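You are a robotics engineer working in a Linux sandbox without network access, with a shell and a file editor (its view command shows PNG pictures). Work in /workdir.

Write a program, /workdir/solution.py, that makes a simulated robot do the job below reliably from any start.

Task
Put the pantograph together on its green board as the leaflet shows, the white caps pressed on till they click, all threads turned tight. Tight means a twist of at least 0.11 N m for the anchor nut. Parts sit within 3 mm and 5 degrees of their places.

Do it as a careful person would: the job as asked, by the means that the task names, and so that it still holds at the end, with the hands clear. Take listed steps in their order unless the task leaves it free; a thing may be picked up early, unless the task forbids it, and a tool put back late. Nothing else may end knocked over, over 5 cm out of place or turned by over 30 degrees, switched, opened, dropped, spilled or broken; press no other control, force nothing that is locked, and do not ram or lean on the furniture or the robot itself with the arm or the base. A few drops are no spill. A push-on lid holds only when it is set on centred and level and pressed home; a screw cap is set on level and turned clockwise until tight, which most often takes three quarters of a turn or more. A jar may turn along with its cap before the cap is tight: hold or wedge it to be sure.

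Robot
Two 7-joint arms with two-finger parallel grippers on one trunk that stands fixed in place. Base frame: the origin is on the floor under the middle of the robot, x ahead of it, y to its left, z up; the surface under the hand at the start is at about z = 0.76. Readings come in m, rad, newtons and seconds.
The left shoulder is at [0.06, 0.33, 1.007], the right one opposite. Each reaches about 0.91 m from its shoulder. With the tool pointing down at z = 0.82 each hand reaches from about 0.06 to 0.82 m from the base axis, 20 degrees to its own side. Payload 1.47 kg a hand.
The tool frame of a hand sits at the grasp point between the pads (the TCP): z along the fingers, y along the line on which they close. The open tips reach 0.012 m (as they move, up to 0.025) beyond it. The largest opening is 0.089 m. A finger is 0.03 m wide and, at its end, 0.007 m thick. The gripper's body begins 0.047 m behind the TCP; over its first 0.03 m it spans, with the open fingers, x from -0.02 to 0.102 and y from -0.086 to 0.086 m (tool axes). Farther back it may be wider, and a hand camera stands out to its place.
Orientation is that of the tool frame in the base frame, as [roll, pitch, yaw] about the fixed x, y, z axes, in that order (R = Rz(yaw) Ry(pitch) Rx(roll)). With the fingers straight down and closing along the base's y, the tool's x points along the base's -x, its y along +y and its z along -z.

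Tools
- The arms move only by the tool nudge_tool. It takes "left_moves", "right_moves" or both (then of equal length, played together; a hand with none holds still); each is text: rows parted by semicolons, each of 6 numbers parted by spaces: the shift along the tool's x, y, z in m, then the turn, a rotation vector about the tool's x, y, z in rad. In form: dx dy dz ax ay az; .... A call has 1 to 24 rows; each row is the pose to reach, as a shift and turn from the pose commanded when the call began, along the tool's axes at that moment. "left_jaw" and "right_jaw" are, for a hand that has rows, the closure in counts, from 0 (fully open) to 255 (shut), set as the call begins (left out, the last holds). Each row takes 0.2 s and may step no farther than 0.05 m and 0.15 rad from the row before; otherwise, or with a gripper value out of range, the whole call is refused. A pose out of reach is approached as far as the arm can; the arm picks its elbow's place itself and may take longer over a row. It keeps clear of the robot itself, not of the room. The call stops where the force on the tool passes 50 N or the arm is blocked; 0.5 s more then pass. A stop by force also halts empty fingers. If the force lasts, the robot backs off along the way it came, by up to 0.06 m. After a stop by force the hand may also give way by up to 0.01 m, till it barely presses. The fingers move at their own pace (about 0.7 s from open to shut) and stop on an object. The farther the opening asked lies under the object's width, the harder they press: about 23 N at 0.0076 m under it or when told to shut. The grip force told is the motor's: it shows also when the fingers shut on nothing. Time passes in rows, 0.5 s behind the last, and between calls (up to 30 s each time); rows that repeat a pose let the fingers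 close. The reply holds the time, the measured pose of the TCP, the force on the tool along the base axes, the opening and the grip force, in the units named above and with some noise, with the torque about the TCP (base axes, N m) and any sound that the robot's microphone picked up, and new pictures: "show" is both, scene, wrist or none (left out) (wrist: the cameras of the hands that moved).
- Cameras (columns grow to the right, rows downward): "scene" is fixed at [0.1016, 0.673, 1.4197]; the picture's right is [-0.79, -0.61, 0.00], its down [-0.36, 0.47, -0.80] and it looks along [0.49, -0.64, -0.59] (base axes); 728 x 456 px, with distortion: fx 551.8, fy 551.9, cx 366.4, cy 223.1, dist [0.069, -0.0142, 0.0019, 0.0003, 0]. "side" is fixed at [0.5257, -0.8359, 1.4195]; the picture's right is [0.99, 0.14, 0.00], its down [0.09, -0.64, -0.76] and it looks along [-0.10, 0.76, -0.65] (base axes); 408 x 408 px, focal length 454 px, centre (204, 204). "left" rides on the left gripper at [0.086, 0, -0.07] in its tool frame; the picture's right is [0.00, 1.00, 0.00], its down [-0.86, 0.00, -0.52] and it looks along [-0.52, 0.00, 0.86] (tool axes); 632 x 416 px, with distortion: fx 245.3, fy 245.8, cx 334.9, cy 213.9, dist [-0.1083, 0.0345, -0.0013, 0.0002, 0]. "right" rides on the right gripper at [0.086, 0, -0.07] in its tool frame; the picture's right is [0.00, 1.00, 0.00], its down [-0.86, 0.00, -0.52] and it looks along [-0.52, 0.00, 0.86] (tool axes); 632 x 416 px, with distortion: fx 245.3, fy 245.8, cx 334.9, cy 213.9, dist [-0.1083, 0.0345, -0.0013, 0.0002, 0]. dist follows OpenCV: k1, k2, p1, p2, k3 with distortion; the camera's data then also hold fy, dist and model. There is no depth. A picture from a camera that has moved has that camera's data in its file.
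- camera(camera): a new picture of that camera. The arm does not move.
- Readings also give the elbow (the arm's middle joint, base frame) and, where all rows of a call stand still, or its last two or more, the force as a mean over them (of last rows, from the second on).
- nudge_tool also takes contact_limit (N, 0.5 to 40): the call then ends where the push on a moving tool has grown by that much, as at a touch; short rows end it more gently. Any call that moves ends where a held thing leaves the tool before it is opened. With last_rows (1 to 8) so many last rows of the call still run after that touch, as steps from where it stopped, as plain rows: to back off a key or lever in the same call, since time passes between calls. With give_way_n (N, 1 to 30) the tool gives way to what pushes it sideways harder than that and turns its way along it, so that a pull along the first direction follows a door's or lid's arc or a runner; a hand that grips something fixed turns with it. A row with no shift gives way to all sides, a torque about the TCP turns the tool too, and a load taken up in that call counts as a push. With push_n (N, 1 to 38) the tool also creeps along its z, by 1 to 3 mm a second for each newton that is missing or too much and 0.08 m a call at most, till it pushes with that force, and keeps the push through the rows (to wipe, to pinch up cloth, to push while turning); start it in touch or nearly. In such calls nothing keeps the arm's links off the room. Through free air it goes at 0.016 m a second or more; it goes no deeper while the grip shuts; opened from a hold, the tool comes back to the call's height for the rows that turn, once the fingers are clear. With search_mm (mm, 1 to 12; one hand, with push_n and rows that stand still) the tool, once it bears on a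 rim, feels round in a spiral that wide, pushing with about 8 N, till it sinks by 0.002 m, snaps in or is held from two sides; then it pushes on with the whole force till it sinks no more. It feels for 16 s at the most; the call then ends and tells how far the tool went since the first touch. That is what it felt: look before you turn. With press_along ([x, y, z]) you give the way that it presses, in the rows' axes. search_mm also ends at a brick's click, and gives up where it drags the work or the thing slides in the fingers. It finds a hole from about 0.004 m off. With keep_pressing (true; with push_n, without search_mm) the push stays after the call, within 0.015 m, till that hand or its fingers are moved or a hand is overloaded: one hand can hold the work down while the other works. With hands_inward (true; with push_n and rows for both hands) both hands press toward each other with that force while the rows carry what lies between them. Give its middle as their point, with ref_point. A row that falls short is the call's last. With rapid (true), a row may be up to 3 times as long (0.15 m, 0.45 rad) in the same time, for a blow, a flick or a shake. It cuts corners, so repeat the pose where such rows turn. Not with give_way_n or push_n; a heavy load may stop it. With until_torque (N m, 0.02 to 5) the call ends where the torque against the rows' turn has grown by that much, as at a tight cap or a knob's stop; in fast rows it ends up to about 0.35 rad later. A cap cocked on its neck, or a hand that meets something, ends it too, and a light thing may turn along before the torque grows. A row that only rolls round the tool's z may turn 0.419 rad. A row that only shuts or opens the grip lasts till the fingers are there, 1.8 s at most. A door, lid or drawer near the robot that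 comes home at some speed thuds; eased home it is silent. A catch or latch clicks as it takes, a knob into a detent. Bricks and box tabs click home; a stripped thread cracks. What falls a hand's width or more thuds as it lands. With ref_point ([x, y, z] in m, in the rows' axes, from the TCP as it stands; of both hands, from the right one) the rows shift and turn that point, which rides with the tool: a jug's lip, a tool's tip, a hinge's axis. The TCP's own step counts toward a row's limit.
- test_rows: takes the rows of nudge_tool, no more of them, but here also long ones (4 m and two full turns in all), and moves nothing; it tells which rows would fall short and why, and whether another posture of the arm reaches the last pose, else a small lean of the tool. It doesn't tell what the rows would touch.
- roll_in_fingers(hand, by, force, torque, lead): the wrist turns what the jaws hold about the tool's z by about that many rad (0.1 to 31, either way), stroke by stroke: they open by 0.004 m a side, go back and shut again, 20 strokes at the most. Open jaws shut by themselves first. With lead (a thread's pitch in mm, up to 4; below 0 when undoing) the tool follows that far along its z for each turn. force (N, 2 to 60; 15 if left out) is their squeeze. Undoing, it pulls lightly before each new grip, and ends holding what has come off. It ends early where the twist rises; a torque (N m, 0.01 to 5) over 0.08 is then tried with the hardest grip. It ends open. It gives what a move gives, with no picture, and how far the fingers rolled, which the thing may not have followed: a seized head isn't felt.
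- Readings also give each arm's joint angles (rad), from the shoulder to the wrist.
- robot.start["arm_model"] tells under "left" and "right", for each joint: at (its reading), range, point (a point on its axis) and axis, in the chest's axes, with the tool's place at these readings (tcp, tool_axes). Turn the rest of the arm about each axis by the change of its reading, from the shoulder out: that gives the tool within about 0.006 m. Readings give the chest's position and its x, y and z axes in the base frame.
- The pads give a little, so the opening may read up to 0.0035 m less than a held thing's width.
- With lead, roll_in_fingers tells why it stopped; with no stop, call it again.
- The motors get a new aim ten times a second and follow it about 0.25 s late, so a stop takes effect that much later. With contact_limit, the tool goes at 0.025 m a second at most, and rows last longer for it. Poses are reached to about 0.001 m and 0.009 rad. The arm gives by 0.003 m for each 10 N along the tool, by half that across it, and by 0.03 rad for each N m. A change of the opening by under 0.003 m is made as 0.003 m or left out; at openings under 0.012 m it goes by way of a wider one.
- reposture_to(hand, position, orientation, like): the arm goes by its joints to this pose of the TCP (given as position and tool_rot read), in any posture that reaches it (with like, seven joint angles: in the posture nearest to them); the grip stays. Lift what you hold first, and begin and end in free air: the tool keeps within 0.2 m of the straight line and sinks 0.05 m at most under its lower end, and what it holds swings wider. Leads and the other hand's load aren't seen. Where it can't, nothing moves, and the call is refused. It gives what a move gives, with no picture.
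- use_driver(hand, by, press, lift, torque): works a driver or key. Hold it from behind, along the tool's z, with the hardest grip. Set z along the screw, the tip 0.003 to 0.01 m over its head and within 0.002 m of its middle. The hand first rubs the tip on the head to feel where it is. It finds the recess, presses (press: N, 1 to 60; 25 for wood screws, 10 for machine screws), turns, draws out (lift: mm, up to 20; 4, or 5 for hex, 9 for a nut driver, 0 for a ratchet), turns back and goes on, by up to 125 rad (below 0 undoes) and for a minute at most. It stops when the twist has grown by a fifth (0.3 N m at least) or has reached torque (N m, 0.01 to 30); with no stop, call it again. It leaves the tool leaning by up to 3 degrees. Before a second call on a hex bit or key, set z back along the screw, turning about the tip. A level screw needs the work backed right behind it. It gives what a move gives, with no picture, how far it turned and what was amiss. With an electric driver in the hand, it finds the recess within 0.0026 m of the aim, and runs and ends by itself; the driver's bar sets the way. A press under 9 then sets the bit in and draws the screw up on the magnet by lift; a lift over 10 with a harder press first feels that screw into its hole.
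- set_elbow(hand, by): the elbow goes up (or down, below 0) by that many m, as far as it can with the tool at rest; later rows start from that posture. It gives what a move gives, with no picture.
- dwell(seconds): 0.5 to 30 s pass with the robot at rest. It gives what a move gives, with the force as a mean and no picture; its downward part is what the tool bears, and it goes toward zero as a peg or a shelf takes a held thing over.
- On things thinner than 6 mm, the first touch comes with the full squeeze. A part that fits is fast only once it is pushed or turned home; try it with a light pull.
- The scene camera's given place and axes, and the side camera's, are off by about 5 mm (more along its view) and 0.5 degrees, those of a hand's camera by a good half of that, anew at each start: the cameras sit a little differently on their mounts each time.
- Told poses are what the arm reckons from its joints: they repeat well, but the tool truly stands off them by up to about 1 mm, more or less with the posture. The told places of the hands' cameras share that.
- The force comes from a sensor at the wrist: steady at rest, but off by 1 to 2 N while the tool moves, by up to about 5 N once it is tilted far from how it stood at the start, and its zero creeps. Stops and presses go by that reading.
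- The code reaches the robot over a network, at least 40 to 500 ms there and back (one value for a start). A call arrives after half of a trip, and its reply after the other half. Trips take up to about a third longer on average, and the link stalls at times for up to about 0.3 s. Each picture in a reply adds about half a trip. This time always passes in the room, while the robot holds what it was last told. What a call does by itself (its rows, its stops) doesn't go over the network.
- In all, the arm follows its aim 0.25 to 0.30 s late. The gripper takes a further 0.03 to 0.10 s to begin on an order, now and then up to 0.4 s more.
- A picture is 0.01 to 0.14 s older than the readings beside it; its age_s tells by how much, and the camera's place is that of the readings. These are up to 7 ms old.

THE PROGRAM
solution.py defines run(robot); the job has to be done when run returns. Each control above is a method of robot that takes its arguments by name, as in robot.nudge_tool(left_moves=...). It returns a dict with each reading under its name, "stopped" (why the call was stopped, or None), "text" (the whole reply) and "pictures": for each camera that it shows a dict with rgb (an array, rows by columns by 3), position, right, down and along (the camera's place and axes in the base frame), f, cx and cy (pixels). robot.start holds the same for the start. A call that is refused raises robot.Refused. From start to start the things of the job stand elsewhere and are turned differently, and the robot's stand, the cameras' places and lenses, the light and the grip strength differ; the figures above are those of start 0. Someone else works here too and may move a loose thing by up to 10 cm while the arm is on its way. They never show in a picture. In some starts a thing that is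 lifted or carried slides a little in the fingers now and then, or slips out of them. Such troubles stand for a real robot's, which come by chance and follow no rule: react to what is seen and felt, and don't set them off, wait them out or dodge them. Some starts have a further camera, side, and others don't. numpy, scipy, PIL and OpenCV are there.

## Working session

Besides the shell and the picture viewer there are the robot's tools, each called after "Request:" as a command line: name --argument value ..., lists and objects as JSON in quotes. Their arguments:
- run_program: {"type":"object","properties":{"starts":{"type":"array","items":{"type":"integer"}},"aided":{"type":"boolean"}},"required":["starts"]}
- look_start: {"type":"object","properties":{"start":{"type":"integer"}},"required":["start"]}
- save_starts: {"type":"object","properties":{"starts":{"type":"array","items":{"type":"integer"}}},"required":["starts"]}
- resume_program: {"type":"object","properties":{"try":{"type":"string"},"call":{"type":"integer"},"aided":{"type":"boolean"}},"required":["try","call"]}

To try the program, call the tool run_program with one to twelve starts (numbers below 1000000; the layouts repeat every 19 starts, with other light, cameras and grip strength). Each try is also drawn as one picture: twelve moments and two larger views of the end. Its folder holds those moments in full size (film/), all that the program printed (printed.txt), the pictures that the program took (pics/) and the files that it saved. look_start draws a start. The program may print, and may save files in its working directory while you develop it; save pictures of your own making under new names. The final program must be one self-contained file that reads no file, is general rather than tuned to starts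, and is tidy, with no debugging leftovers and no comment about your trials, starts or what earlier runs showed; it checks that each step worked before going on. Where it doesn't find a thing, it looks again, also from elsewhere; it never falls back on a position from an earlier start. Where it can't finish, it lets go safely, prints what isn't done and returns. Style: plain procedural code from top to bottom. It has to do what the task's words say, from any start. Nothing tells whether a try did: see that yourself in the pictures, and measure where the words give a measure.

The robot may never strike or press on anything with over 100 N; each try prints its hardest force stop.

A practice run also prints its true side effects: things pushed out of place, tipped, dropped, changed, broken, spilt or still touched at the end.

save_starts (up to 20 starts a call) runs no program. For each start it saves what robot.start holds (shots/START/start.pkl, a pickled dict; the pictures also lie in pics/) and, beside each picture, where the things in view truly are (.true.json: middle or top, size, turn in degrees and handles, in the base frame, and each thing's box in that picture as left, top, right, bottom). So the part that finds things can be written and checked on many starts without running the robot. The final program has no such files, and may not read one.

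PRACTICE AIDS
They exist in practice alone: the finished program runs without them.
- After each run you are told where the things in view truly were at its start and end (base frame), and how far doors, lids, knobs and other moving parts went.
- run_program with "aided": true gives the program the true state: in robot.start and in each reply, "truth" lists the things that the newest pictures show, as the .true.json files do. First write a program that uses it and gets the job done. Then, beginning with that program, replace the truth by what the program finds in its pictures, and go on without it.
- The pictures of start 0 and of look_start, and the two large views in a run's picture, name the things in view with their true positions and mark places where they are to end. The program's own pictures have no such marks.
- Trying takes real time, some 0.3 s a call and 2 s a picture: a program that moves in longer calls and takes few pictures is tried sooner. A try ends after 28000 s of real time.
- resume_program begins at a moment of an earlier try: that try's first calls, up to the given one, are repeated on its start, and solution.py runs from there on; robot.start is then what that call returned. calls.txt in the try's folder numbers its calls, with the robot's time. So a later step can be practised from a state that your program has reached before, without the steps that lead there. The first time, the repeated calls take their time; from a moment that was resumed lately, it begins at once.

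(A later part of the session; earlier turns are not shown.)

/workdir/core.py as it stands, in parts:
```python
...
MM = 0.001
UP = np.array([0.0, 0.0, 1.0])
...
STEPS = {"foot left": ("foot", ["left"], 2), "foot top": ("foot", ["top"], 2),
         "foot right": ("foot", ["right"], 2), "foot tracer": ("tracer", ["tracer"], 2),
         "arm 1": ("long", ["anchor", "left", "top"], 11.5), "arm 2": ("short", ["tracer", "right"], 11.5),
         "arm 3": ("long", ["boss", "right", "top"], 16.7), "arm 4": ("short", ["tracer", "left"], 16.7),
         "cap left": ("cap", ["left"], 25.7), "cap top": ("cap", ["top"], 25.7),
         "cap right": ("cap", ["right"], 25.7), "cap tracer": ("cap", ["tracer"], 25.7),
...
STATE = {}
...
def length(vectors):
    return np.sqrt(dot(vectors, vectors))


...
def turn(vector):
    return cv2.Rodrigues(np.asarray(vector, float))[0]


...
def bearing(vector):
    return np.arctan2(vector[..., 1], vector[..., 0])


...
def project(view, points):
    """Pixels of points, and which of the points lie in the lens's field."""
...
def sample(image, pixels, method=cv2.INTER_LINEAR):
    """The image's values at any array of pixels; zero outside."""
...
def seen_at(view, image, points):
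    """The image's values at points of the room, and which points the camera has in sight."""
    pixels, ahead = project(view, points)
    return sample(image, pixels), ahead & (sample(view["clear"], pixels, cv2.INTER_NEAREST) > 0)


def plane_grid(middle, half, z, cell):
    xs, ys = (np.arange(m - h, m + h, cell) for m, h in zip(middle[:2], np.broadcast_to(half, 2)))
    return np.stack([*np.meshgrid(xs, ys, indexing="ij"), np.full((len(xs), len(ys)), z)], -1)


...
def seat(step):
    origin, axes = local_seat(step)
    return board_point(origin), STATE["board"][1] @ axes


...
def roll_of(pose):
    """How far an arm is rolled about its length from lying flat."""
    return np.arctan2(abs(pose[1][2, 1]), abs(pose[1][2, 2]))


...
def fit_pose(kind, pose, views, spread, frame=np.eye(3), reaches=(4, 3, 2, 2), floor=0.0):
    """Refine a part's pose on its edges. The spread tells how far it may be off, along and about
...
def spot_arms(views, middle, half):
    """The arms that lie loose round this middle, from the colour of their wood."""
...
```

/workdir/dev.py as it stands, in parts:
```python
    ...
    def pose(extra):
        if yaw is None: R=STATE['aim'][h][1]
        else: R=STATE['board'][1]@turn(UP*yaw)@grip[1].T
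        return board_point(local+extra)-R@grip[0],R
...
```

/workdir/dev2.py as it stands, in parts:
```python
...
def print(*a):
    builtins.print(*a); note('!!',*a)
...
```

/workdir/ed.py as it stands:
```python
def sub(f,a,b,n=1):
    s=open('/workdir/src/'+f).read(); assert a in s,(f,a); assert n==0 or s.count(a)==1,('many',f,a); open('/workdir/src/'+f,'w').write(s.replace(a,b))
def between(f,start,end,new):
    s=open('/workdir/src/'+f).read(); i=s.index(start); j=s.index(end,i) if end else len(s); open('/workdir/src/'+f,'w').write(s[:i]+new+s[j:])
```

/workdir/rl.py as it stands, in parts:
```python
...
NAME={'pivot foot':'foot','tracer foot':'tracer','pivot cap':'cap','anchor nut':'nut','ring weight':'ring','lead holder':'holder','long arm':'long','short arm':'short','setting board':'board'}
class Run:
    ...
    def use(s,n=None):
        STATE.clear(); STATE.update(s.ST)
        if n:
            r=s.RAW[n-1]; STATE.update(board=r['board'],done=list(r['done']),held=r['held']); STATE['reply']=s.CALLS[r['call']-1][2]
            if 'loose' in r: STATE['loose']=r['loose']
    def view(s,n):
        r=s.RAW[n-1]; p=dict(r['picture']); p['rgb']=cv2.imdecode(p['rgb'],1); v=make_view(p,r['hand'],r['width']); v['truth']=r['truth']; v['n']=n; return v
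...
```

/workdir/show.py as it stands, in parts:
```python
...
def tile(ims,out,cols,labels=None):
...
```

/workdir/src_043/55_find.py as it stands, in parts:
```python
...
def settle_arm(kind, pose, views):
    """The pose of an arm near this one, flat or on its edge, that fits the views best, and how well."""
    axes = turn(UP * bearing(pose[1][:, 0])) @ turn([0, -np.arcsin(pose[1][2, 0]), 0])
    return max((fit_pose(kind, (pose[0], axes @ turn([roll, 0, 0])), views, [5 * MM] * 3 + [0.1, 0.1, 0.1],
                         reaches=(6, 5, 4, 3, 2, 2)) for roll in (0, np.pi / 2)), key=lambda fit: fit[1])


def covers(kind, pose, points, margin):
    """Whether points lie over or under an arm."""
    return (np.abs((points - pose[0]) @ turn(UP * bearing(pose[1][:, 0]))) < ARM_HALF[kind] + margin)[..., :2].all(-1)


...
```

Request:
run_program --starts '[200,201,202,203,204,205,206,207]' --aided true

```text
start 200: the program crashed; ended at 2237 s after 557 calls; force stops 0; side effects: none; picture: runs/046_start200/film.png
truly, at the start (base frame, m): setting board middle [0.466, 0.069, 0.778], turned -93.0 degrees; pivot foot middle [0.511, -0.259, 0.782], turned -129.0 degrees; pivot foot middle [0.518, -0.303, 0.782], turned 37.0 degrees; pivot foot middle [0.378, -0.246, 0.782], turned -153.0 degrees; tracer foot middle [0.574, -0.333, 0.778], turned 85.0 degrees; long arm middle [0.46, 0.439, 0.776], turned 2.0 degrees; long arm middle [0.462, 0.389, 0.776], turned 2.0 degrees; short arm middle [0.464, 0.339, 0.776], turned 2.0 degrees; short arm middle [0.466, 0.289, 0.776], turned 2.0 degrees; lead holder middle [0.431, -0.192, 0.773], turned -161.0 degrees; ring weight middle [0.443, -0.236, 0.771], turned 149.0 degrees; pivot cap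 middle [0.588, -0.283, 0.772], turned 175.0 degrees; pivot cap middle [0.328, -0.283, 0.769], turned -79.0 degrees; pivot cap middle [0.586, -0.201, 0.772], turned 41.0 degrees; pivot cap middle [0.444, -0.333, 0.766], turned -132.0 degrees; anchor nut middle [0.331, -0.31, 0.767], turned 104.0 degrees
truly, at the end (base frame, m): setting board middle [0.466, 0.069, 0.778], turned -93.0 degrees; pivot foot middle [0.466, 0.005, 0.783], turned -85.0 degrees; pivot foot middle [0.472, 0.134, 0.783], turned 126.0 degrees; pivot foot middle [0.549, 0.066, 0.783], turned -26.0 degrees; tracer foot middle [0.389, 0.073, 0.783], turned -126.0 degrees; long arm middle [0.472, 0.135, 0.783], turned -42.0 degrees; long arm middle [0.466, 0.263, 0.768], turned -11.0 degrees; short arm middle [0.428, 0.04, 0.783], turned -42.0 degrees; short arm middle [0.465, 0.29, 0.776], turned 0.0 degrees; lead holder middle [0.439, -0.189, 0.773], turned -161.0 degrees; ring weight middle [0.443, -0.236, 0.771], turned 149.0 degrees; pivot cap middle [0.588, -0.283, 0.772], turned 175.0 degrees; pivot cap middle [0.328, -0.283, 0.769], turned -79.0 degrees; pivot cap middle [0.586, -0.201, 0.772], turned 41.0 degrees; pivot cap middle [0.444, -0.333, 0.766], turned -132.0 degrees; anchor nut middle [0.331, -0.31, 0.767], turned 104.0 degrees
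arm 1: a part slipped out of the left hand
arm 2: a part slipped out of the left hand
arm 3: a part slipped out of the left hand
arm 3: the left hand was stopped: stopped in row 3 (left hand): the held thing left the tool; the commanded pose is now the measured one
arm 3: there is no way to take a long as it lies
arm 3: there is no way to take a long as it lies
arm 3: there is no way to take a long as it lies
arm 3: there is no way to take a long as it lies
arm 3: there is no way to take a long as it lies
arm 3: there is no way to take a long as it lies
arm 3: there is no way to take a long as it lies
arm 3: there is no way to take a long as it lies
arm 3: there is no way to take a long as it lies
arm 3: there is no way to take a long as it lies
cpu 501 wall 1986 sim 2236.8 pictures 396 calls 557
Traceback (most recent call last):
  File "solution.py", line 2041, in run
    _run(Proxy(robot))
    ~~~~^^^^^^^^^^^^^^
  File "solution.py", line 1999, in run
    attempt(assemble)
    ~~~~~~~^^^^^^^^^^
  File "solution.py", line 65, in attempt
    return action(*arguments)
  File "solution.py", line 2079, in assemble
    if not carry_out(step):
           ~~~~~~~~~^^^^^^
  File "solution.py", line 1959, in carry_out
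    survey()
    ~~~~~~^^
  File "solution.py", line 2053, in survey
    if len(SETBACKS)>14: raise SystemError('too many surveys')
                         ^^^^^^^^^^^^^^^^^^^^^^^^^^^^^^^^^^^^^
SystemError: too many surveys

start 201: the program crashed; ended at 2044 s after 477 calls; force stops 0; side effects: none; picture: runs/046_start201/film.png
truly, at the start (base frame, m): setting board middle [0.518, -0.022, 0.778], turned -88.0 degrees; pivot foot middle [0.568, -0.401, 0.782], turned -158.0 degrees; pivot foot middle [0.478, -0.21, 0.779], turned -54.0 degrees; pivot foot middle [0.616, -0.316, 0.782], turned -105.0 degrees; tracer foot middle [0.45, -0.434, 0.778], turned -115.0 degrees; long arm middle [0.516, 0.351, 0.776], turned 0.0 degrees; long arm middle [0.516, 0.301, 0.776], turned 0.0 degrees; short arm middle [0.516, 0.251, 0.776], turned 0.0 degrees; short arm middle [0.516, 0.201, 0.776], turned 0.0 degrees; lead holder middle [0.405, -0.386, 0.773], turned -143.0 degrees; ring weight middle [0.477, -0.357, 0.771], turned -80.0 degrees; pivot cap middle [0.41, -0.252, 0.772], turned -45.0 degrees; pivot cap middle [0.64, -0.426, 0.77], turned -70.0 degrees; pivot cap middle [0.376, -0.327, 0.769], turned -87.0 degrees; pivot cap middle [0.483, -0.292, 0.772], turned 3.0 degrees; anchor nut middle [0.519, -0.415, 0.772], turned 148.0 degrees
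truly, at the end (base frame, m): setting board middle [0.518, -0.022, 0.778], turned -88.0 degrees; pivot foot middle [0.523, -0.087, 0.783], turned -119.0 degrees; pivot foot middle [0.601, -0.019, 0.783], turned -125.0 degrees; pivot foot middle [0.518, 0.043, 0.783], turned -55.0 degrees; tracer foot middle [0.441, -0.025, 0.783], turned -6.0 degrees; long arm middle [0.518, 0.043, 0.783], turned -37.0 degrees; long arm middle [0.516, -0.056, 0.792], turned 28.0 degrees; short arm middle [0.507, 0.158, 0.762], turned -6.0 degrees; short arm middle [0.482, -0.057, 0.783], turned -37.0 degrees; lead holder middle [0.405, -0.386, 0.773], turned -143.0 degrees; ring weight middle [0.477, -0.357, 0.771], turned -80.0 degrees; pivot cap middle [0.41, -0.252, 0.772], turned -45.0 degrees; pivot cap middle [0.64, -0.426, 0.77], turned -70.0 degrees; pivot cap middle [0.376, -0.327, 0.769], turned -87.0 degrees; pivot cap middle [0.483, -0.292, 0.772], turned 3.0 degrees; anchor nut middle [0.519, -0.415, 0.772], turned 148.0 degrees
The right arm keeps its posture: it found no way there; nothing moved
arm 1: a part slipped out of the left hand
arm 2: a part slipped out of the left hand
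arm 3: a part slipped out of the right hand
arm 3: no long is in sight
arm 3: no long is in sight
arm 3: no long is in sight
arm 3: no long is in sight
arm 3: no long is in sight
cpu 396 wall 1779 sim 2043.8 pictures 349 calls 476
Traceback (most recent call last):
  File "solution.py", line 2041, in run
    _run(Proxy(robot))
    ~~~~^^^^^^^^^^^^^^
  File "solution.py", line 1999, in run
    attempt(assemble)
    ~~~~~~~^^^^^^^^^^
  File "solution.py", line 65, in attempt
    return action(*arguments)
  File "solution.py", line 2079, in assemble
    if not carry_out(step):
           ~~~~~~~~~^^^^^^
  File "solution.py", line 1972, in carry_out
    part = next_part(step)
  File "solution.py", line 1929, in next_part
    survey()
    ~~~~~~^^
  File "solution.py", line 2053, in survey
    if len(SETBACKS)>14: raise SystemError('too many surveys')
                         ^^^^^^^^^^^^^^^^^^^^^^^^^^^^^^^^^^^^^
SystemError: too many surveys

start 202: the program ran to its end; ended at 1886 s after 486 calls; force stops 0; side effects: none; picture: runs/046_start202/film.png
truly, at the start (base frame, m): setting board middle [0.443, 0.029, 0.778], turned -90.0 degrees; pivot foot middle [0.388, -0.245, 0.782], turned 125.0 degrees; pivot foot middle [0.531, -0.258, 0.782], turned -70.0 degrees; pivot foot middle [0.414, -0.297, 0.782], turned -96.0 degrees; tracer foot middle [0.589, -0.394, 0.771], turned 6.0 degrees; long arm middle [0.454, 0.393, 0.776], turned 3.0 degrees; long arm middle [0.457, 0.343, 0.776], turned 3.0 degrees; short arm middle [0.46, 0.293, 0.776], turned 3.0 degrees; short arm middle [0.463, 0.244, 0.776], turned 3.0 degrees; lead holder middle [0.618, -0.158, 0.767], turned -76.0 degrees; ring weight middle [0.419, -0.367, 0.771], turned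 31.0 degrees; pivot cap middle [0.371, -0.31, 0.772], turned 96.0 degrees; pivot cap middle [0.33, -0.336, 0.766], turned 122.0 degrees; pivot cap middle [0.573, -0.274, 0.772], turned -76.0 degrees; pivot cap middle [0.523, -0.301, 0.772], turned 161.0 degrees; anchor nut middle [0.474, -0.243, 0.772], turned 64.0 degrees
truly, at the end (base frame, m): setting board middle [0.443, 0.029, 0.778], turned -90.0 degrees; pivot foot middle [0.526, 0.029, 0.783], turned -135.0 degrees; pivot foot middle [0.446, 0.094, 0.783], turned -64.0 degrees; pivot foot middle [0.446, -0.036, 0.783], turned -23.0 degrees; tracer foot middle [0.366, 0.029, 0.783], turned -23.0 degrees; long arm middle [0.445, -0.036, 0.789], turned 39.0 degrees; long arm middle [0.446, 0.094, 0.783], turned -39.0 degrees; short arm middle [0.406, -0.003, 0.783], turned -39.0 degrees; short arm middle [0.407, 0.062, 0.788], turned 39.0 degrees; lead holder middle [0.618, -0.158, 0.767], turned -76.0 degrees; ring weight middle [0.419, -0.367, 0.771], turned 31.0 degrees; pivot cap middle [0.371, -0.31, 0.772], turned 96.0 degrees; pivot cap middle [0.33, -0.336, 0.766], turned 122.0 degrees; pivot cap middle [0.573, -0.274, 0.772], turned -76.0 degrees; pivot cap middle [0.523, -0.301, 0.772], turned 161.0 degrees; anchor nut middle [0.474, -0.243, 0.772], turned 64.0 degrees
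arm 1: a part slipped out of the left hand
arm 2: a part slipped out of the left hand
arm 3: a part slipped out of the left hand
arm 3: no long is in sight
arm 3: a part slipped out of the left hand
arm 3: a long is not where it was seen
arm 4: a part slipped out of the right hand
Not done: cap left, cap top, cap right, cap tracer, nut, holder, ring.
cpu 379 wall 1655 sim 1885.7 pictures 315 calls 486

start 203: the program crashed; ended at 2159 s after 557 calls; force stops 0; side effects: none; picture: runs/046_start203/film.png
truly, at the start (base frame, m): setting board middle [0.661, 0.071, 0.778], turned -86.0 degrees; pivot foot middle [0.763, -0.175, 0.782], turned 14.0 degrees; pivot foot middle [0.55, -0.195, 0.782], turned 122.0 degrees; pivot foot middle [0.678, -0.294, 0.782], turned -15.0 degrees; tracer foot middle [0.809, -0.162, 0.782], turned -108.0 degrees; long arm middle [0.677, 0.441, 0.776], turned -3.0 degrees; long arm middle [0.674, 0.391, 0.776], turned -3.0 degrees; short arm middle [0.671, 0.341, 0.776], turned -3.0 degrees; short arm middle [0.669, 0.291, 0.776], turned -3.0 degrees; lead holder middle [0.528, -0.145, 0.767], turned -16.0 degrees; ring weight middle [0.63, -0.134, 0.771], turned -73.0 degrees; pivot cap middle [0.757, -0.262, 0.772], turned -72.0 degrees; pivot cap middle [0.641, -0.2, 0.772], turned -18.0 degrees; pivot cap middle [0.541, -0.259, 0.772], turned 163.0 degrees; pivot cap middle [0.633, -0.242, 0.772], turned 96.0 degrees; anchor nut middle [0.717, -0.202, 0.772], turned -131.0 degrees
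truly, at the end (base frame, m): setting board middle [0.661, 0.071, 0.778], turned -86.0 degrees; pivot foot middle [0.659, 0.136, 0.783], turned 47.0 degrees; pivot foot middle [0.744, 0.077, 0.783], turned 155.0 degrees; pivot foot middle [0.669, 0.007, 0.783], turned 9.0 degrees; tracer foot middle [0.585, 0.066, 0.783], turned -108.0 degrees; long arm middle [0.659, 0.136, 0.783], turned -35.0 degrees; long arm middle [0.668, 0.193, 0.783], turned 13.0 degrees; short arm middle [0.667, -0.276, 0.768], turned 34.0 degrees; short arm middle [0.627, 0.037, 0.783], turned -35.0 degrees; lead holder middle [0.528, -0.145, 0.767], turned -16.0 degrees; ring weight middle [0.63, -0.134, 0.771], turned -73.0 degrees; pivot cap middle [0.757, -0.262, 0.772], turned -72.0 degrees; pivot cap middle [0.641, -0.2, 0.772], turned -18.0 degrees; pivot cap middle [0.541, -0.259, 0.772], turned 163.0 degrees; pivot cap middle [0.633, -0.242, 0.772], turned 96.0 degrees; anchor nut middle [0.717, -0.202, 0.772], turned -131.0 degrees
arm 1: a part slipped out of the left hand
arm 2: a part slipped out of the left hand
arm 3: a part slipped out of the left hand
arm 3: no long is in sight
arm 3: no long is in sight
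arm 3: no long is in sight
arm 3: the long would not go on
arm 3: no long is in sight
arm 3: the fingers did not close on a long
cpu 374 wall 1788 sim 2159.2 pictures 370 calls 557
Traceback (most recent call last):
  File "solution.py", line 2041, in run
    _run(Proxy(robot))
    ~~~~^^^^^^^^^^^^^^
  File "solution.py", line 1999, in run
    attempt(assemble)
    ~~~~~~~^^^^^^^^^^
  File "solution.py", line 65, in attempt
    return action(*arguments)
  File "solution.py", line 2079, in assemble
    if not carry_out(step):
           ~~~~~~~~~^^^^^^
  File "solution.py", line 1959, in carry_out
    survey()
    ~~~~~~^^
  File "solution.py", line 2053, in survey
    if len(SETBACKS)>14: raise SystemError('too many surveys')
                         ^^^^^^^^^^^^^^^^^^^^^^^^^^^^^^^^^^^^^
SystemError: too many surveys

start 204: the program crashed; ended at 1896 s after 488 calls; force stops 0; side effects: none; picture: runs/046_start204/film.png
truly, at the start (base frame, m): setting board middle [0.68, 0.12, 0.778], turned -90.0 degrees; pivot foot middle [0.714, -0.125, 0.782], turned 162.0 degrees; pivot foot middle [0.632, -0.199, 0.782], turned -40.0 degrees; pivot foot middle [0.723, -0.214, 0.782], turned -63.0 degrees; tracer foot middle [0.785, -0.284, 0.778], turned -90.0 degrees; long arm middle [0.675, 0.491, 0.776], turned 1.0 degrees; long arm middle [0.676, 0.441, 0.776], turned 1.0 degrees; short arm middle [0.676, 0.391, 0.776], turned 1.0 degrees; short arm middle [0.677, 0.341, 0.776], turned 1.0 degrees; lead holder middle [0.718, -0.178, 0.773], turned -106.0 degrees; ring weight middle [0.658, -0.281, 0.769], turned -97.0 degrees; pivot cap middle [0.789, -0.092, 0.772], turned 142.0 degrees; pivot cap middle [0.542, -0.21, 0.772], turned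 -161.0 degrees; pivot cap middle [0.669, -0.131, 0.772], turned 164.0 degrees; pivot cap middle [0.641, -0.093, 0.772], turned 159.0 degrees; anchor nut middle [0.541, -0.075, 0.772], turned 8.0 degrees
truly, at the end (base frame, m): setting board middle [0.68, 0.12, 0.778], turned -90.0 degrees; pivot foot middle [0.763, 0.12, 0.783], turned -180.0 degrees; pivot foot middle [0.683, 0.055, 0.783], turned -3.0 degrees; pivot foot middle [0.683, 0.185, 0.783], turned -71.0 degrees; tracer foot middle [0.603, 0.12, 0.783], turned -28.0 degrees; long arm middle [0.683, 0.185, 0.783], turned -39.0 degrees; long arm middle [0.683, 0.055, 0.789], turned -141.0 degrees; short arm middle [0.633, 0.181, 0.784], turned 25.0 degrees; short arm middle [0.643, 0.087, 0.783], turned -39.0 degrees; lead holder middle [0.718, -0.178, 0.773], turned -106.0 degrees; ring weight middle [0.658, -0.281, 0.769], turned -97.0 degrees; pivot cap middle [0.789, -0.092, 0.772], turned 142.0 degrees; pivot cap middle [0.542, -0.21, 0.772], turned -161.0 degrees; pivot cap middle [0.669, -0.131, 0.772], turned 164.0 degrees; pivot cap middle [0.641, -0.093, 0.772], turned 159.0 degrees; anchor nut middle [0.541, -0.075, 0.772], turned 8.0 degrees
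arm 1: a part slipped out of the left hand
arm 2: a part slipped out of the left hand
arm 3: a part slipped out of the left hand
arm 4: a part slipped out of the left hand
arm 4: no short is in sight
arm 4: no short is in sight
arm 4: no short is in sight
arm 4: no short is in sight
arm 4: no short is in sight
cpu 385 wall 1723 sim 1896.1 pictures 359 calls 488
Traceback (most recent call last):
  File "solution.py", line 2041, in run
    _run(Proxy(robot))
    ~~~~^^^^^^^^^^^^^^
  File "solution.py", line 1999, in run
    attempt(assemble)
    ~~~~~~~^^^^^^^^^^
  File "solution.py", line 65, in attempt
    return action(*arguments)
  File "solution.py", line 2079, in assemble
    if not carry_out(step):
           ~~~~~~~~~^^^^^^
  File "solution.py", line 1959, in carry_out
    survey()
    ~~~~~~^^
  File "solution.py", line 2053, in survey
    if len(SETBACKS)>14: raise SystemError('too many surveys')
                         ^^^^^^^^^^^^^^^^^^^^^^^^^^^^^^^^^^^^^
SystemError: too many surveys

start 205: the program crashed; ended at 2005 s after 456 calls; force stops 0; side effects: none; picture: runs/046_start205/film.png
truly, at the start (base frame, m): setting board middle [0.514, 0.076, 0.778], turned -87.0 degrees; pivot foot middle [0.596, -0.304, 0.782], turned -70.0 degrees; pivot foot middle [0.673, -0.149, 0.778], turned 13.0 degrees; pivot foot middle [0.552, -0.252, 0.782], turned -30.0 degrees; tracer foot middle [0.402, -0.255, 0.782], turned -57.0 degrees; long arm middle [0.514, 0.449, 0.776], turned -3.0 degrees; long arm middle [0.512, 0.399, 0.776], turned -3.0 degrees; short arm middle [0.51, 0.349, 0.776], turned -3.0 degrees; short arm middle [0.507, 0.299, 0.776], turned -3.0 degrees; lead holder middle [0.5, -0.294, 0.773], turned 145.0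 degrees; ring weight middle [0.401, -0.315, 0.771], turned -159.0 degrees; pivot cap middle [0.575, -0.176, 0.772], turned 26.0 degrees; pivot cap middle [0.413, -0.111, 0.769], turned -80.0 degrees; pivot cap middle [0.415, -0.2, 0.772], turned -58.0 degrees; pivot cap middle [0.659, -0.204, 0.772], turned -141.0 degrees; anchor nut middle [0.468, -0.185, 0.772], turned -147.0 degrees
truly, at the end (base frame, m): setting board middle [0.514, 0.076, 0.778], turned -87.0 degrees; pivot foot middle [0.521, 0.011, 0.783], turned -46.0 degrees; pivot foot middle [0.513, 0.14, 0.783], turned 37.0 degrees; pivot foot middle [0.597, 0.08, 0.783], turned -3.0 degrees; tracer foot middle [0.437, 0.071, 0.783], turned -18.0 degrees; long arm middle [0.514, 0.14, 0.783], turned -36.0 degrees; long arm middle [0.517, 0.17, 0.788], turned -18.0 degrees; short arm middle [0.479, 0.041, 0.783], turned -36.0 degrees; short arm middle [0.488, 0.124, 0.774], turned -44.0 degrees; lead holder middle [0.5, -0.294, 0.773], turned 145.0 degrees; ring weight middle [0.401, -0.315, 0.771], turned -159.0 degrees; pivot cap middle [0.575, -0.176, 0.772], turned 26.0 degrees; pivot cap middle [0.413, -0.111, 0.769], turned -80.0 degrees; pivot cap middle [0.415, -0.2, 0.772], turned -58.0 degrees; pivot cap middle [0.659, -0.204, 0.772], turned -141.0 degrees; anchor nut middle [0.468, -0.185, 0.772], turned -147.0 degrees
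arm 1: a part slipped out of the left hand
arm 2: a part slipped out of the left hand
arm 3: a part slipped out of the left hand
arm 3: no long is in sight
arm 3: no long is in sight
arm 3: no long is in sight
arm 3: no long is in sight
arm 3: no long is in sight
cpu 389 wall 1752 sim 2004.9 pictures 346 calls 456
Traceback (most recent call last):
  File "solution.py", line 2041, in run
    _run(Proxy(robot))
    ~~~~^^^^^^^^^^^^^^
  File "solution.py", line 1999, in run
    attempt(assemble)
    ~~~~~~~^^^^^^^^^^
  File "solution.py", line 65, in attempt
    return action(*arguments)
  File "solution.py", line 2079, in assemble
    if not carry_out(step):
           ~~~~~~~~~^^^^^^
  File "solution.py", line 1972, in carry_out
    part = next_part(step)
  File "solution.py", line 1929, in next_part
    survey()
    ~~~~~~^^
  File "solution.py", line 2053, in survey
    if len(SETBACKS)>14: raise SystemError('too many surveys')
                         ^^^^^^^^^^^^^^^^^^^^^^^^^^^^^^^^^^^^^
SystemError: too many surveys

start 206: the program crashed; ended at 2035 s after 479 calls; force stops 0; side effects: none; picture: runs/046_start206/film.png
truly, at the start (base frame, m): setting board middle [0.61, 0.067, 0.778], turned -87.0 degrees; pivot foot middle [0.753, -0.169, 0.782], turned -80.0 degrees; pivot foot middle [0.728, -0.255, 0.782], turned -126.0 degrees; pivot foot middle [0.567, -0.333, 0.776], turned -34.0 degrees; tracer foot middle [0.504, -0.237, 0.782], turned 153.0 degrees; long arm middle [0.615, 0.451, 0.776], turned 5.0 degrees; long arm middle [0.619, 0.401, 0.776], turned 5.0 degrees; short arm middle [0.623, 0.351, 0.776], turned 5.0 degrees; short arm middle [0.627, 0.301, 0.776], turned 5.0 degrees; lead holder middle [0.543, -0.286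, 0.773], turned 47.0 degrees; ring weight middle [0.671, -0.147, 0.771], turned -85.0 degrees; pivot cap middle [0.753, -0.216, 0.772], turned 81.0 degrees; pivot cap middle [0.668, -0.188, 0.772], turned 57.0 degrees; pivot cap middle [0.739, -0.331, 0.766], turned 47.0 degrees; pivot cap middle [0.579, -0.148, 0.772], turned 138.0 degrees; anchor nut middle [0.515, -0.194, 0.772], turned 101.0 degrees
truly, at the end (base frame, m): setting board middle [0.61, 0.067, 0.778], turned -87.0 degrees; pivot foot middle [0.693, 0.072, 0.783], turned -71.0 degrees; pivot foot middle [0.609, 0.132, 0.783], turned -88.0 degrees; pivot foot middle [0.617, 0.003, 0.783], turned 38.0 degrees; tracer foot middle [0.534, 0.063, 0.783], turned 153.0 degrees; long arm middle [0.61, 0.132, 0.783], turned -36.0 degrees; long arm middle [0.617, 0.388, 0.768], turned 5.0 degrees; short arm middle [0.623, 0.371, 0.768], turned 5.0 degrees; short arm middle [0.575, 0.034, 0.783], turned -36.0 degrees; lead holder middle [0.543, -0.286, 0.773], turned 47.0 degrees; ring weight middle [0.671, -0.147, 0.771], turned -85.0 degrees; pivot cap middle [0.753, -0.216, 0.772], turned 81.0 degrees; pivot cap middle [0.668, -0.188, 0.772], turned 57.0 degrees; pivot cap middle [0.739, -0.331, 0.766], turned 47.0 degrees; pivot cap middle [0.579, -0.148, 0.772], turned 138.0 degrees; anchor nut middle [0.515, -0.194, 0.772], turned 101.0 degrees
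arm 1: a part slipped out of the left hand
arm 2: the fingers did not close on a short
arm 2: a part slipped out of the left hand
arm 3: there is no way to take a long as it lies
arm 3: there is no way to take a long as it lies
arm 3: there is no way to take a long as it lies
arm 3: there is no way to take a long as it lies
arm 3: there is no way to take a long as it lies
arm 3: there is no way to take a long as it lies
arm 3: there is no way to take a long as it lies
arm 3: there is no way to take a long as it lies
arm 3: there is no way to take a long as it lies
arm 3: there is no way to take a long as it lies
arm 3: there is no way to take a long as it lies
cpu 494 wall 1918 sim 2034.7 pictures 353 calls 479
Traceback (most recent call last):
  File "solution.py", line 2041, in run
    _run(Proxy(robot))
    ~~~~^^^^^^^^^^^^^^
  File "solution.py", line 1999, in run
    attempt(assemble)
    ~~~~~~~^^^^^^^^^^
  File "solution.py", line 65, in attempt
    return action(*arguments)
  File "solution.py", line 2079, in assemble
    if not carry_out(step):
           ~~~~~~~~~^^^^^^
  File "solution.py", line 1959, in carry_out
    survey()
    ~~~~~~^^
  File "solution.py", line 2053, in survey
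    if len(SETBACKS)>14: raise SystemError('too many surveys')
                         ^^^^^^^^^^^^^^^^^^^^^^^^^^^^^^^^^^^^^
SystemError: too many surveys

start 207: the program crashed; ended at 2414 s after 528 calls; force stops 0; side effects: none; picture: runs/046_start207/film.png
truly, at the start (base frame, m): setting board middle [0.516, -0.024, 0.778], turned -88.0 degrees; pivot foot middle [0.672, -0.238, 0.776], turned -109.0 degrees; pivot foot middle [0.412, -0.349, 0.782], turned 175.0 degrees; pivot foot middle [0.65, -0.287, 0.782], turned 130.0 degrees; tracer foot middle [0.463, -0.262, 0.782], turned 45.0 degrees; long arm middle [0.518, 0.345, 0.776], turned -5.0 degrees; long arm middle [0.514, 0.295, 0.776], turned -5.0 degrees; short arm middle [0.51, 0.246, 0.776], turned -5.0 degrees; short arm middle [0.506, 0.196, 0.776], turned -5.0 degrees; lead holder middle [0.457, -0.198, 0.767], turned -66.0 degrees; ring weight middle [0.516, -0.297, 0.771], turned -173.0 degrees; pivot cap middle [0.411, -0.239, 0.772], turned -173.0 degrees; pivot cap middle [0.377, -0.284, 0.766], turned -176.0 degrees; pivot cap middle [0.587, -0.346, 0.772], turned 18.0 degrees; pivot cap middle [0.614, -0.235, 0.772], turned -28.0 degrees; anchor nut middle [0.527, -0.237, 0.772], turned -5.0 degrees
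truly, at the end (base frame, m): setting board middle [0.516, -0.024, 0.778], turned -88.0 degrees; pivot foot middle [0.522, -0.089, 0.783], turned -85.0 degrees; pivot foot middle [0.6, -0.021, 0.783], turned -159.0 degrees; pivot foot middle [0.517, 0.041, 0.783], turned 173.0 degrees; tracer foot middle [0.44, -0.027, 0.783], turned 80.0 degrees; long arm middle [0.517, 0.041, 0.783], turned -37.0 degrees; long arm middle [0.51, 0.159, 0.762], turned -6.0 degrees; short arm middle [0.481, -0.057, 0.783], turned -37.0 degrees; short arm middle [0.506, 0.186, 0.774], turned -7.0 degrees; lead holder middle [0.457, -0.198, 0.767], turned -66.0 degrees; ring weight middle [0.516, -0.297, 0.771], turned -173.0 degrees; pivot cap middle [0.411, -0.239, 0.772], turned -173.0 degrees; pivot cap middle [0.377, -0.284, 0.766], turned -176.0 degrees; pivot cap middle [0.587, -0.346, 0.772], turned 18.0 degrees; pivot cap middle [0.614, -0.235, 0.772], turned -28.0 degrees; anchor nut middle [0.527, -0.237, 0.772], turned -5.0 degrees
arm 1: a part slipped out of the left hand
arm 2: a part slipped out of the left hand
arm 3: the fingers did not close on a long
arm 3: the right hand was stopped: stopped in row 3 (right hand): the held thing left the tool; the commanded pose is now the measured one
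arm 3: there is no way to take a long as it lies
arm 3: there is no way to take a long as it lies
arm 3: there is no way to take a long as it lies
arm 3: there is no way to take a long as it lies
arm 3: there is no way to take a long as it lies
arm 3: there is no way to take a long as it lies
arm 3: there is no way to take a long as it lies
arm 3: there is no way to take a long as it lies
arm 3: there is no way to take a long as it lies
arm 3: there is no way to take a long as it lies
cpu 500 wall 2004 sim 2414.2 pictures 387 calls 528
Traceback (most recent call last):
  File "solution.py", line 2041, in run
    _run(Proxy(robot))
    ~~~~^^^^^^^^^^^^^^
  File "solution.py", line 1999, in run
    attempt(assemble)
    ~~~~~~~^^^^^^^^^^
  File "solution.py", line 65, in attempt
    return action(*arguments)
  File "solution.py", line 2079, in assemble
    if not carry_out(step):
           ~~~~~~~~~^^^^^^
  File "solution.py", line 1959, in carry_out
    survey()
    ~~~~~~^^
  File "solution.py", line 2053, in survey
    if len(SETBACKS)>14: raise SystemError('too many surveys')
                         ^^^^^^^^^^^^^^^^^^^^^^^^^^^^^^^^^^^^^
SystemError: too many surveys
```

```bash
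cd /workdir && cat > cl5.py <<'E'
from rl import *
import sys
ims=[];lab=[]
for s in (200,201,203,204,205,206,207):
    R=Run(46,s); n=[m for t,m,x in R.LOG if t=='survey'][-1]; R.use(n)
    T={tuple(t['centre']):t for k in range(n-15,n+1) for t in R.RAW[k-1]['truth'] if 'arm' in t['name']}
    tg={200:(0.466,0.263,0.768),201:(0.516,-0.056,0.79),203:(0.668,0.193,0.783),204:(0.633,0.181,0.784),205:(0.517,0.16,0.78),206:(0.617,0.388,0.768),207:(0.51,0.165,0.765)}[s]
    vs=[R.view(k) for k in range(n-15,n+1)]
    g=plane_grid(tg,0.14,tg[2],0.7*MM)[::-1,::-1]
    v=max(vs,key=lambda v:seen_at(v,v['clear'],g[::10,::10])[1].mean()-length(v['place']-tg))
    ims.append(pic({'rgb':sample(v['rgb'],project(v,g)[0],cv2.INTER_CUBIC)},0.7)); lab.append(str(s))
tile(ims,'v/a.png',4,lab)
E
python3 cl5.py; for d in runs/03[5-9]_* runs/04[0-3]_*; do [ -f $d/notes.txt ] && grep -B4 "slipped" $d/notes.txt | grep "gripped\|slipped\|touch" | sed 's/\[.*#/ #/' | tr '\n' ' ' | sed "s|^|$d |;s/$/\n/" | grep slip; done | cut -c1-220
```

```text
runs/037_start79 gripped foot  #42 c62 !! foot left: a part slipped out of the right hand #42 c64 
runs/037_start83 gripped foot  #47 c67 !! foot top: a part slipped out of the right hand #47 c69 gripped foot  #81 c118 !! foot right: a part slipped out of the right hand #81 c120 
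runs/041_start83 gripped foot  #37 c50 !! foot left: a part slipped out of the right hand #37 c52 
runs/041_start88 gripped ring  #214 c355 !! ring: a part slipped out of the right hand #214 c357 
runs/041_start89 gripped tracer  #67 c100 !! foot tracer: a part slipped out of the right hand #67 c102 
runs/042_start98 gripped foot  #52 c79 !! foot top: a part slipped out of the right hand #52 c81 
runs/043_start100 gripped foot  #37 c48 !! foot left: a part slipped out of the right hand #37 c50 
```

View /workdir/v/a.png

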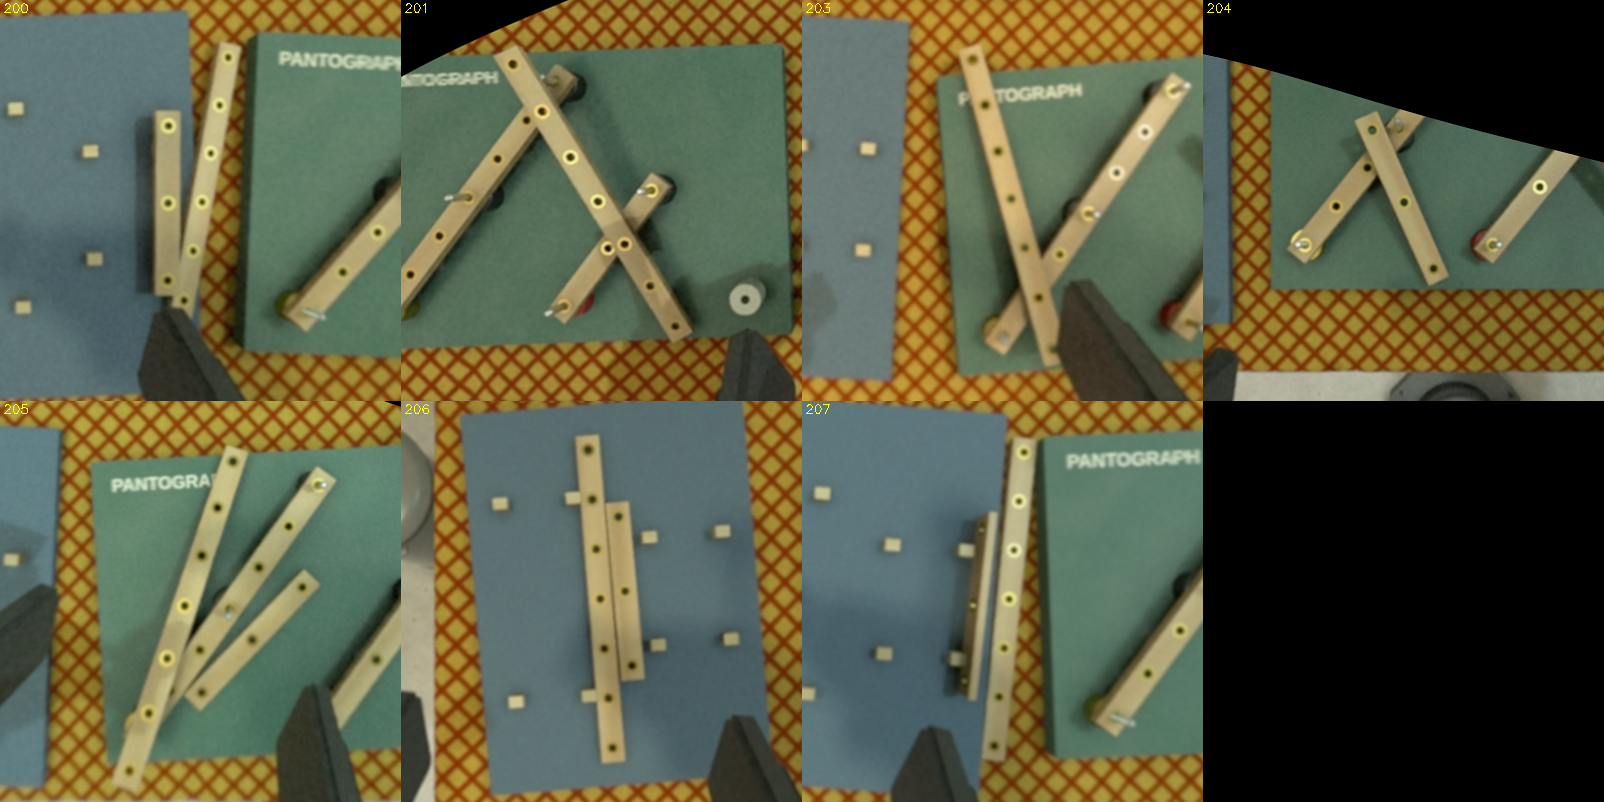

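```bash
cd /workdir && for s in 201 202 203 204 205; do echo == $s; grep "  arm\|^!!\|DROP\|inspect \(long\|short\)\|SET" runs/046_start$s/notes.txt | tail -16 | head -12 | cut -c1-130; done; python3 - <<'E'
from rl import *
R=Run(46,201); print([t for t in R.RAW[-1]['truth'] if 'arm' in t['name']] or [t for r in R.RAW[-16:] for t in r['truth'] if 'long' in t['name']][:2])
E
```

```text
== 201
  arm long [0.49 -0.07 0.792] 0.42 0.29 #260 c371
  arm short [0.507 0.157 0.766] 0.46 0.59 #260 c371
!! arm 3: no long is in sight #260 c371
  arm long [0.501 -0.065 0.792] 0.42 0.28 #276 c389
  arm short [0.507 0.157 0.765] 0.46 0.59 #276 c389
  arm long [0.497 -0.066 0.791] 0.42 0.26 #295 c413
  arm short [0.507 0.157 0.763] 0.52 0.67 #295 c413
!! arm 3: no long is in sight #295 c413
  arm long [0.495 -0.068 0.792] 0.42 0.25 #311 c431
  arm short [0.507 0.157 0.765] 0.46 0.62 #311 c431
  arm long [0.498 -0.067 0.792] 0.42 0.26 #330 c451
  arm short [0.507 0.157 0.764] 0.51 0.64 #330 c451
== 202
inspect long 0.69 [0.442 0.18 0.789] 79.64 [0.18 0.17 0.17] #236 c340
SET DOWN arm 3 left 1.18 [0.0 0.0 19.2] 4.39 [0.488 0.128 0.78] 28.65 6.28 #236 c340
inspect long 0.31 False False [0.17 0.17 0.18] #241 c352
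!! arm 3: a long is not where it was seen #241 c352
  arm long [0.485 0.125 0.78] 0.46 0.73 #257 c370
  arm short [0.419 0.059 0.775] 0.57 0.78 #257 c370
inspect long 0.70 [0.485 0.124 0.78] 90.14 [0.17 0.17 0.18] #263 c378
SET DOWN arm 3 left 1.15 [0.0 0.0 19.1] 0.00 [0.464 0.148 0.78] 28.65 4.54 #263 c378
inspect long 0.57 [0.467 0.153 0.775] 3.18 [0.18 0.17 0.17] #268 c390
inspect short 0.78 [0.419 0.059 0.775] 0.18 [0.18 0.18 0.18] #278 c409
DROP arm 4 7 13 [410.9 60.5 853.6] #280 c416
!! arm 4: a part slipped out of the right hand #280 c417
== 203
  arm long [0.668 0.187 0.788] 0.46 0.53 #285 c379
  arm short [0.89 0.216 0.785] 0.36 0.49 #285 c379
inspect long 0.72 [0.669 0.187 0.788] 8.50 [0.17 0.17 0.17] #288 c383
!! arm 3: the long would not go on #307 c460
  arm long [0.669 0.188 0.782] 0.45 0.32 #323 c487
  arm short [0.719 0.2 0.78] 0.52 0.60 #323 c487
  arm long [0.669 0.188 0.782] 0.44 0.34 #342 c509
  arm short [0.719 0.2 0.78] 0.52 0.59 #342 c509
!! arm 3: no long is in sight #342 c509
  arm long [0.669 0.187 0.784] 0.46 0.79 #358 c529
  arm short [0.669 0.007 0.79] 0.45 0.77 #358 c529
inspect short 0.80 [0.669 0.007 0.789] 3.65 [0.17 0.17 0.17] #364 c536
== 204
  arm short [0.62 0.174 0.781] 0.47 0.34 #200 c302
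  arm short [0.618 0.174 0.781] 0.48 0.36 #219 c324
!! arm 4: no short is in sight #219 c324
  arm short [0.618 0.174 0.782] 0.46 0.32 #235 c344
  arm short [0.617 0.174 0.781] 0.49 0.36 #254 c366
!! arm 4: no short is in sight #254 c366
  arm short [0.618 0.173 0.781] 0.47 0.36 #270 c384
  arm short [0.615 0.173 0.781] 0.47 0.35 #289 c405
!! arm 4: no short is in sight #289 c405
  arm short [0.618 0.174 0.781] 0.48 0.35 #305 c425
  arm short [0.616 0.172 0.78] 0.47 0.23 #324 c448
!! arm 4: no short is in sight #324 c448
== 205
  arm long [0.529 0.168 0.787] 0.42 0.19 #257 c352
  arm short [0.489 0.124 0.776] 0.57 0.63 #257 c352
!! arm 3: no long is in sight #257 c352
  arm long [0.529 0.164 0.786] 0.43 0.19 #273 c370
  arm short [0.489 0.124 0.776] 0.55 0.69 #273 c370
  arm long [0.541 0.163 0.787] 0.42 0.20 #292 c393
  arm short [0.489 0.124 0.776] 0.58 0.70 #292 c393
!! arm 3: no long is in sight #292 c393
  arm long [0.53 0.167 0.786] 0.44 0.26 #308 c411
  arm short [0.489 0.124 0.776] 0.59 0.66 #308 c411
  arm long [0.533 0.165 0.786] 0.43 0.18 #327 c432
  arm short [0.489 0.124 0.776] 0.57 0.68 #327 c432
[{'name': 'long arm', 'centre': [0.518, 0.043, 0.783], 'size': [0.226, 0.016, 0.005], 'yaw': -37.0, 'tilt': 0, 'foot_top_z': [0.781, 0.786]}, {'name': 'long arm', 'centre': [0.516, -0.056, 0.792], 'size': [0.226, 0.016, 0.005], 'yaw': 28.0, 'tilt': 7, 'foot_top_z': [0.777, 0.807]}, {'name': 'short arm', 'centre': [0.507, 0.158, 0.762], 'size': [0.123, 0.016, 0.005], 'yaw': -6.0, 'tilt': 0, 'foot_top_z': [0.76, 0.765]}, {'name': 'short arm', 'centre': [0.482, -0.057, 0.783], 'size': [0.123, 0.016, 0.005], 'yaw': -37.0, 'tilt': 0, 'foot_top_z': [0.781, 0.786]}]
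```

```bash
cd /workdir && cat > ea.py <<'E'
from rl import *
import sys,time,core
def loose_truth(R,n):
    T={}
    for k in range(n-15,n+1):
        for t in R.RAW[k-1]['truth']:
            if 'arm' in t['name']: T[tuple(np.round(t['centre'],2))]=t
    out=[]
    for t in T.values():
        c=np.array(t['centre']); kind=NAME[t['name']]
        if any(STEPS[s][0]==kind and length(seat(s)[0]-c)<4*MM for s in STATE['done']): continue
        if any(o[0]==kind and length(o[1]-c)<3*MM for o in out): continue
        out.append((kind,c,t))
    return out
def cases(run,starts):
    for s in starts:
        R=Run(run,s); seen=[]
        for t,n,x in R.LOG:
            if t!='survey': continue
            R.use(n); STATE['board']=x['board']; T=loose_truth(R,n)
            key=sorted(tuple(np.round(c,2)) for k,c,_ in T)
            if seen.count(key)>=2: continue
            seen.append(key); yield R,s,n,T
if __name__=='__main__':
    good=bad=0; t0=time.process_time(); low=[]
    for R,s,n,T in cases(int(sys.argv[1]),[int(a) for a in sys.argv[2:]]):
        views=[R.view(k) for k in range(n-15,n+1)]; views=[v for v in views if v['width']>0.08]
        arms=spot_arms(views,STATE['home'],[0.26,0.52])
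        for k,c,t in T:
            m=[a for a in arms if a['kind']==k and length(a['pose'][0]-c)<6*MM]
            if m: good+=1; arms=[a for a in arms if a is not m[0]]; low.append(round(m[0]['score'],2))
            else: bad+=1; print(s,n,'MISS',k,c*1000,t['yaw'],t['tilt'],t['foot_top_z'])
        for a in arms: print(s,n,'   false',a['kind'],a['pose'][0]*1000,round(np.degrees(roll_of(a['pose']))),round(a['score'],2))
    print('good',good,'bad',bad,'cpu',round(time.process_time()-t0),sorted(low)[:8])
E
(python3 ea.py 46 200 201 202 203 > o1.txt &  python3 ea.py 46 204 205 206 207 > o2.txt; wait); cat o1.txt o2.txt
```

```text
200 134 MISS short [465. 290. 776.] -1.0 0 [0.774, 0.779]
201 171 MISS long [516. -56. 792.] 28.0 7 [0.777, 0.807]
201 190 MISS long [516. -56. 792.] 28.0 7 [0.777, 0.807]
202 171 MISS long [444. 180. 784.] 22.0 149 [0.762, 0.805]
202 171 MISS short [420.  59. 774.] -29.0 0 [0.772, 0.777]
202 171    false short [490.05 199.77 776.78] 29 1.32
202 190 MISS long [444. 180. 784.] 22.0 149 [0.762, 0.805]
202 190 MISS short [420.  59. 774.] -29.0 0 [0.772, 0.777]
202 190    false short [490.03 199.8  776.82] 30 1.35
203 93 MISS short [672. 341. 776.] -4.0 0 [0.774, 0.779]
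203 93    false long [672.14 343.91 782.37] 1 1.37
203 127 MISS short [672. 341. 776.] -4.0 0 [0.774, 0.779]
203 127    false long [672.17 343.99 782.19] 1 1.31
203 161 MISS long [669. 188. 787.] 14.0 9 [0.771, 0.804]
203 161 MISS short [667. 188. 782.] 15.0 9 [0.772, 0.793]
203 161    false short [718.08 199.78 782.16] 6 1.08
203 180 MISS long [669. 188. 787.] 14.0 9 [0.771, 0.804]
203 180 MISS short [667. 188. 782.] 15.0 9 [0.772, 0.793]
203 180    false short [717.99 199.79 782.18] 6 1.0
203 323 MISS long [669. 188. 784.] 14.0 7 [0.771, 0.797]
203 323 MISS short [669.   8. 788.] 42.0 0 [0.786, 0.791]
203 323    false short [718.64 199.95 779.99] 4 1.12
203 342 MISS long [669. 188. 784.] 14.0 7 [0.771, 0.797]
203 342 MISS short [669.   8. 788.] 42.0 0 [0.786, 0.791]
203 342    false short [718.82 199.9  779.91] 4 1.11
good 52 bad 17 cpu 88 [np.float64(1.0), np.float64(1.06), np.float64(1.07), np.float64(1.08), np.float64(1.19), np.float64(1.19), np.float64(1.23), np.float64(1.27)]
204 200 MISS short [633. 181. 784.] 25.0 171 [0.772, 0.796]
204 219 MISS short [633. 181. 784.] 25.0 171 [0.772, 0.796]
205 168 MISS long [517. 170. 788.] -18.0 172 [0.771, 0.805]
205 187 MISS long [517. 170. 788.] -18.0 172 [0.771, 0.805]
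good 61 bad 4 cpu 78 [np.float64(1.03), np.float64(1.06), np.float64(1.08), np.float64(1.1), np.float64(1.13), np.float64(1.17), np.float64(1.17), np.float64(1.2)]
```

```bash
cd /workdir && python3 - <<'E'
from ed import *
between('55_find.py','def settle_arm(','def covers(','''def settle_arm(kind, pose, views):
    """The pose of an arm near this one, flat or on its edge, that fits the views best, and how well.
    Where it crosses another arm its ends are not plain, so a poor fit is tried again all along its length."""
    def best_fit(poses, *reaches):
        return max((fit_pose(kind, pose, views, [5 * MM] * 3 + [0.1] * 3, reaches=reaches) for pose in poses),
                   key=lambda fit: fit[1])

    axes = turn(UP * bearing(pose[1][:, 0])) @ turn([0, -np.arcsin(pose[1][2, 0]), 0])
    (origin, axes), edges = best_fit([(pose[0], axes @ turn([roll, 0, 0])) for roll in (0, np.pi / 2)], 6, 5, 4, 3, 2, 2)
    if edges < 0.68:
        slid = best_fit([(origin + shift * MM * axes[:, 0], axes) for shift in range(-48, 49, 6)], 4, 3, 2)[0]
        (origin, axes), edges = best_fit([(origin, axes), slid], 5, 4, 3, 2, 2)
    return (origin, axes), edges


''')
E
(python3 ea.py 46 200 201 202 203 > o1.txt &  python3 ea.py 46 204 205 206 207 > o2.txt; wait); cat o1.txt o2.txt
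```

```text
200 134 MISS short [465. 290. 776.] -1.0 0 [0.774, 0.779]
201 171 MISS long [516. -56. 792.] 28.0 7 [0.777, 0.807]
201 171    false long [485.92 -72.7  788.63] 3 1.06
203 93 MISS short [672. 341. 776.] -4.0 0 [0.774, 0.779]
203 93    false long [672.14 343.91 782.37] 1 1.37
203 127 MISS short [672. 341. 776.] -4.0 0 [0.774, 0.779]
203 127    false long [672.17 343.99 782.19] 1 1.31
203 127    false short [919.33 239.63 774.39] 79 0.83
203 161 MISS short [667. 188. 782.] 15.0 9 [0.772, 0.793]
203 161    false short [892.73 213.25 792.39] 78 0.82
203 180 MISS long [669. 188. 787.] 14.0 9 [0.771, 0.804]
203 180 MISS short [667. 188. 782.] 15.0 9 [0.772, 0.793]
203 180    false short [718.09 199.87 782.25] 7 1.04
good 62 bad 7 cpu 117 [np.float64(1.0), np.float64(1.05), np.float64(1.07), np.float64(1.09), np.float64(1.17), np.float64(1.19), np.float64(1.19), np.float64(1.2)]
204 200 MISS short [633. 181. 784.] 25.0 171 [0.772, 0.796]
204 219 MISS short [633. 181. 784.] 25.0 171 [0.772, 0.796]
205 168 MISS long [517. 170. 788.] -18.0 172 [0.771, 0.805]
205 187 MISS long [517. 170. 788.] -18.0 172 [0.771, 0.805]
good 61 bad 4 cpu 97 [np.float64(1.03), np.float64(1.06), np.float64(1.08), np.float64(1.1), np.float64(1.13), np.float64(1.17), np.float64(1.17), np.float64(1.2)]
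```

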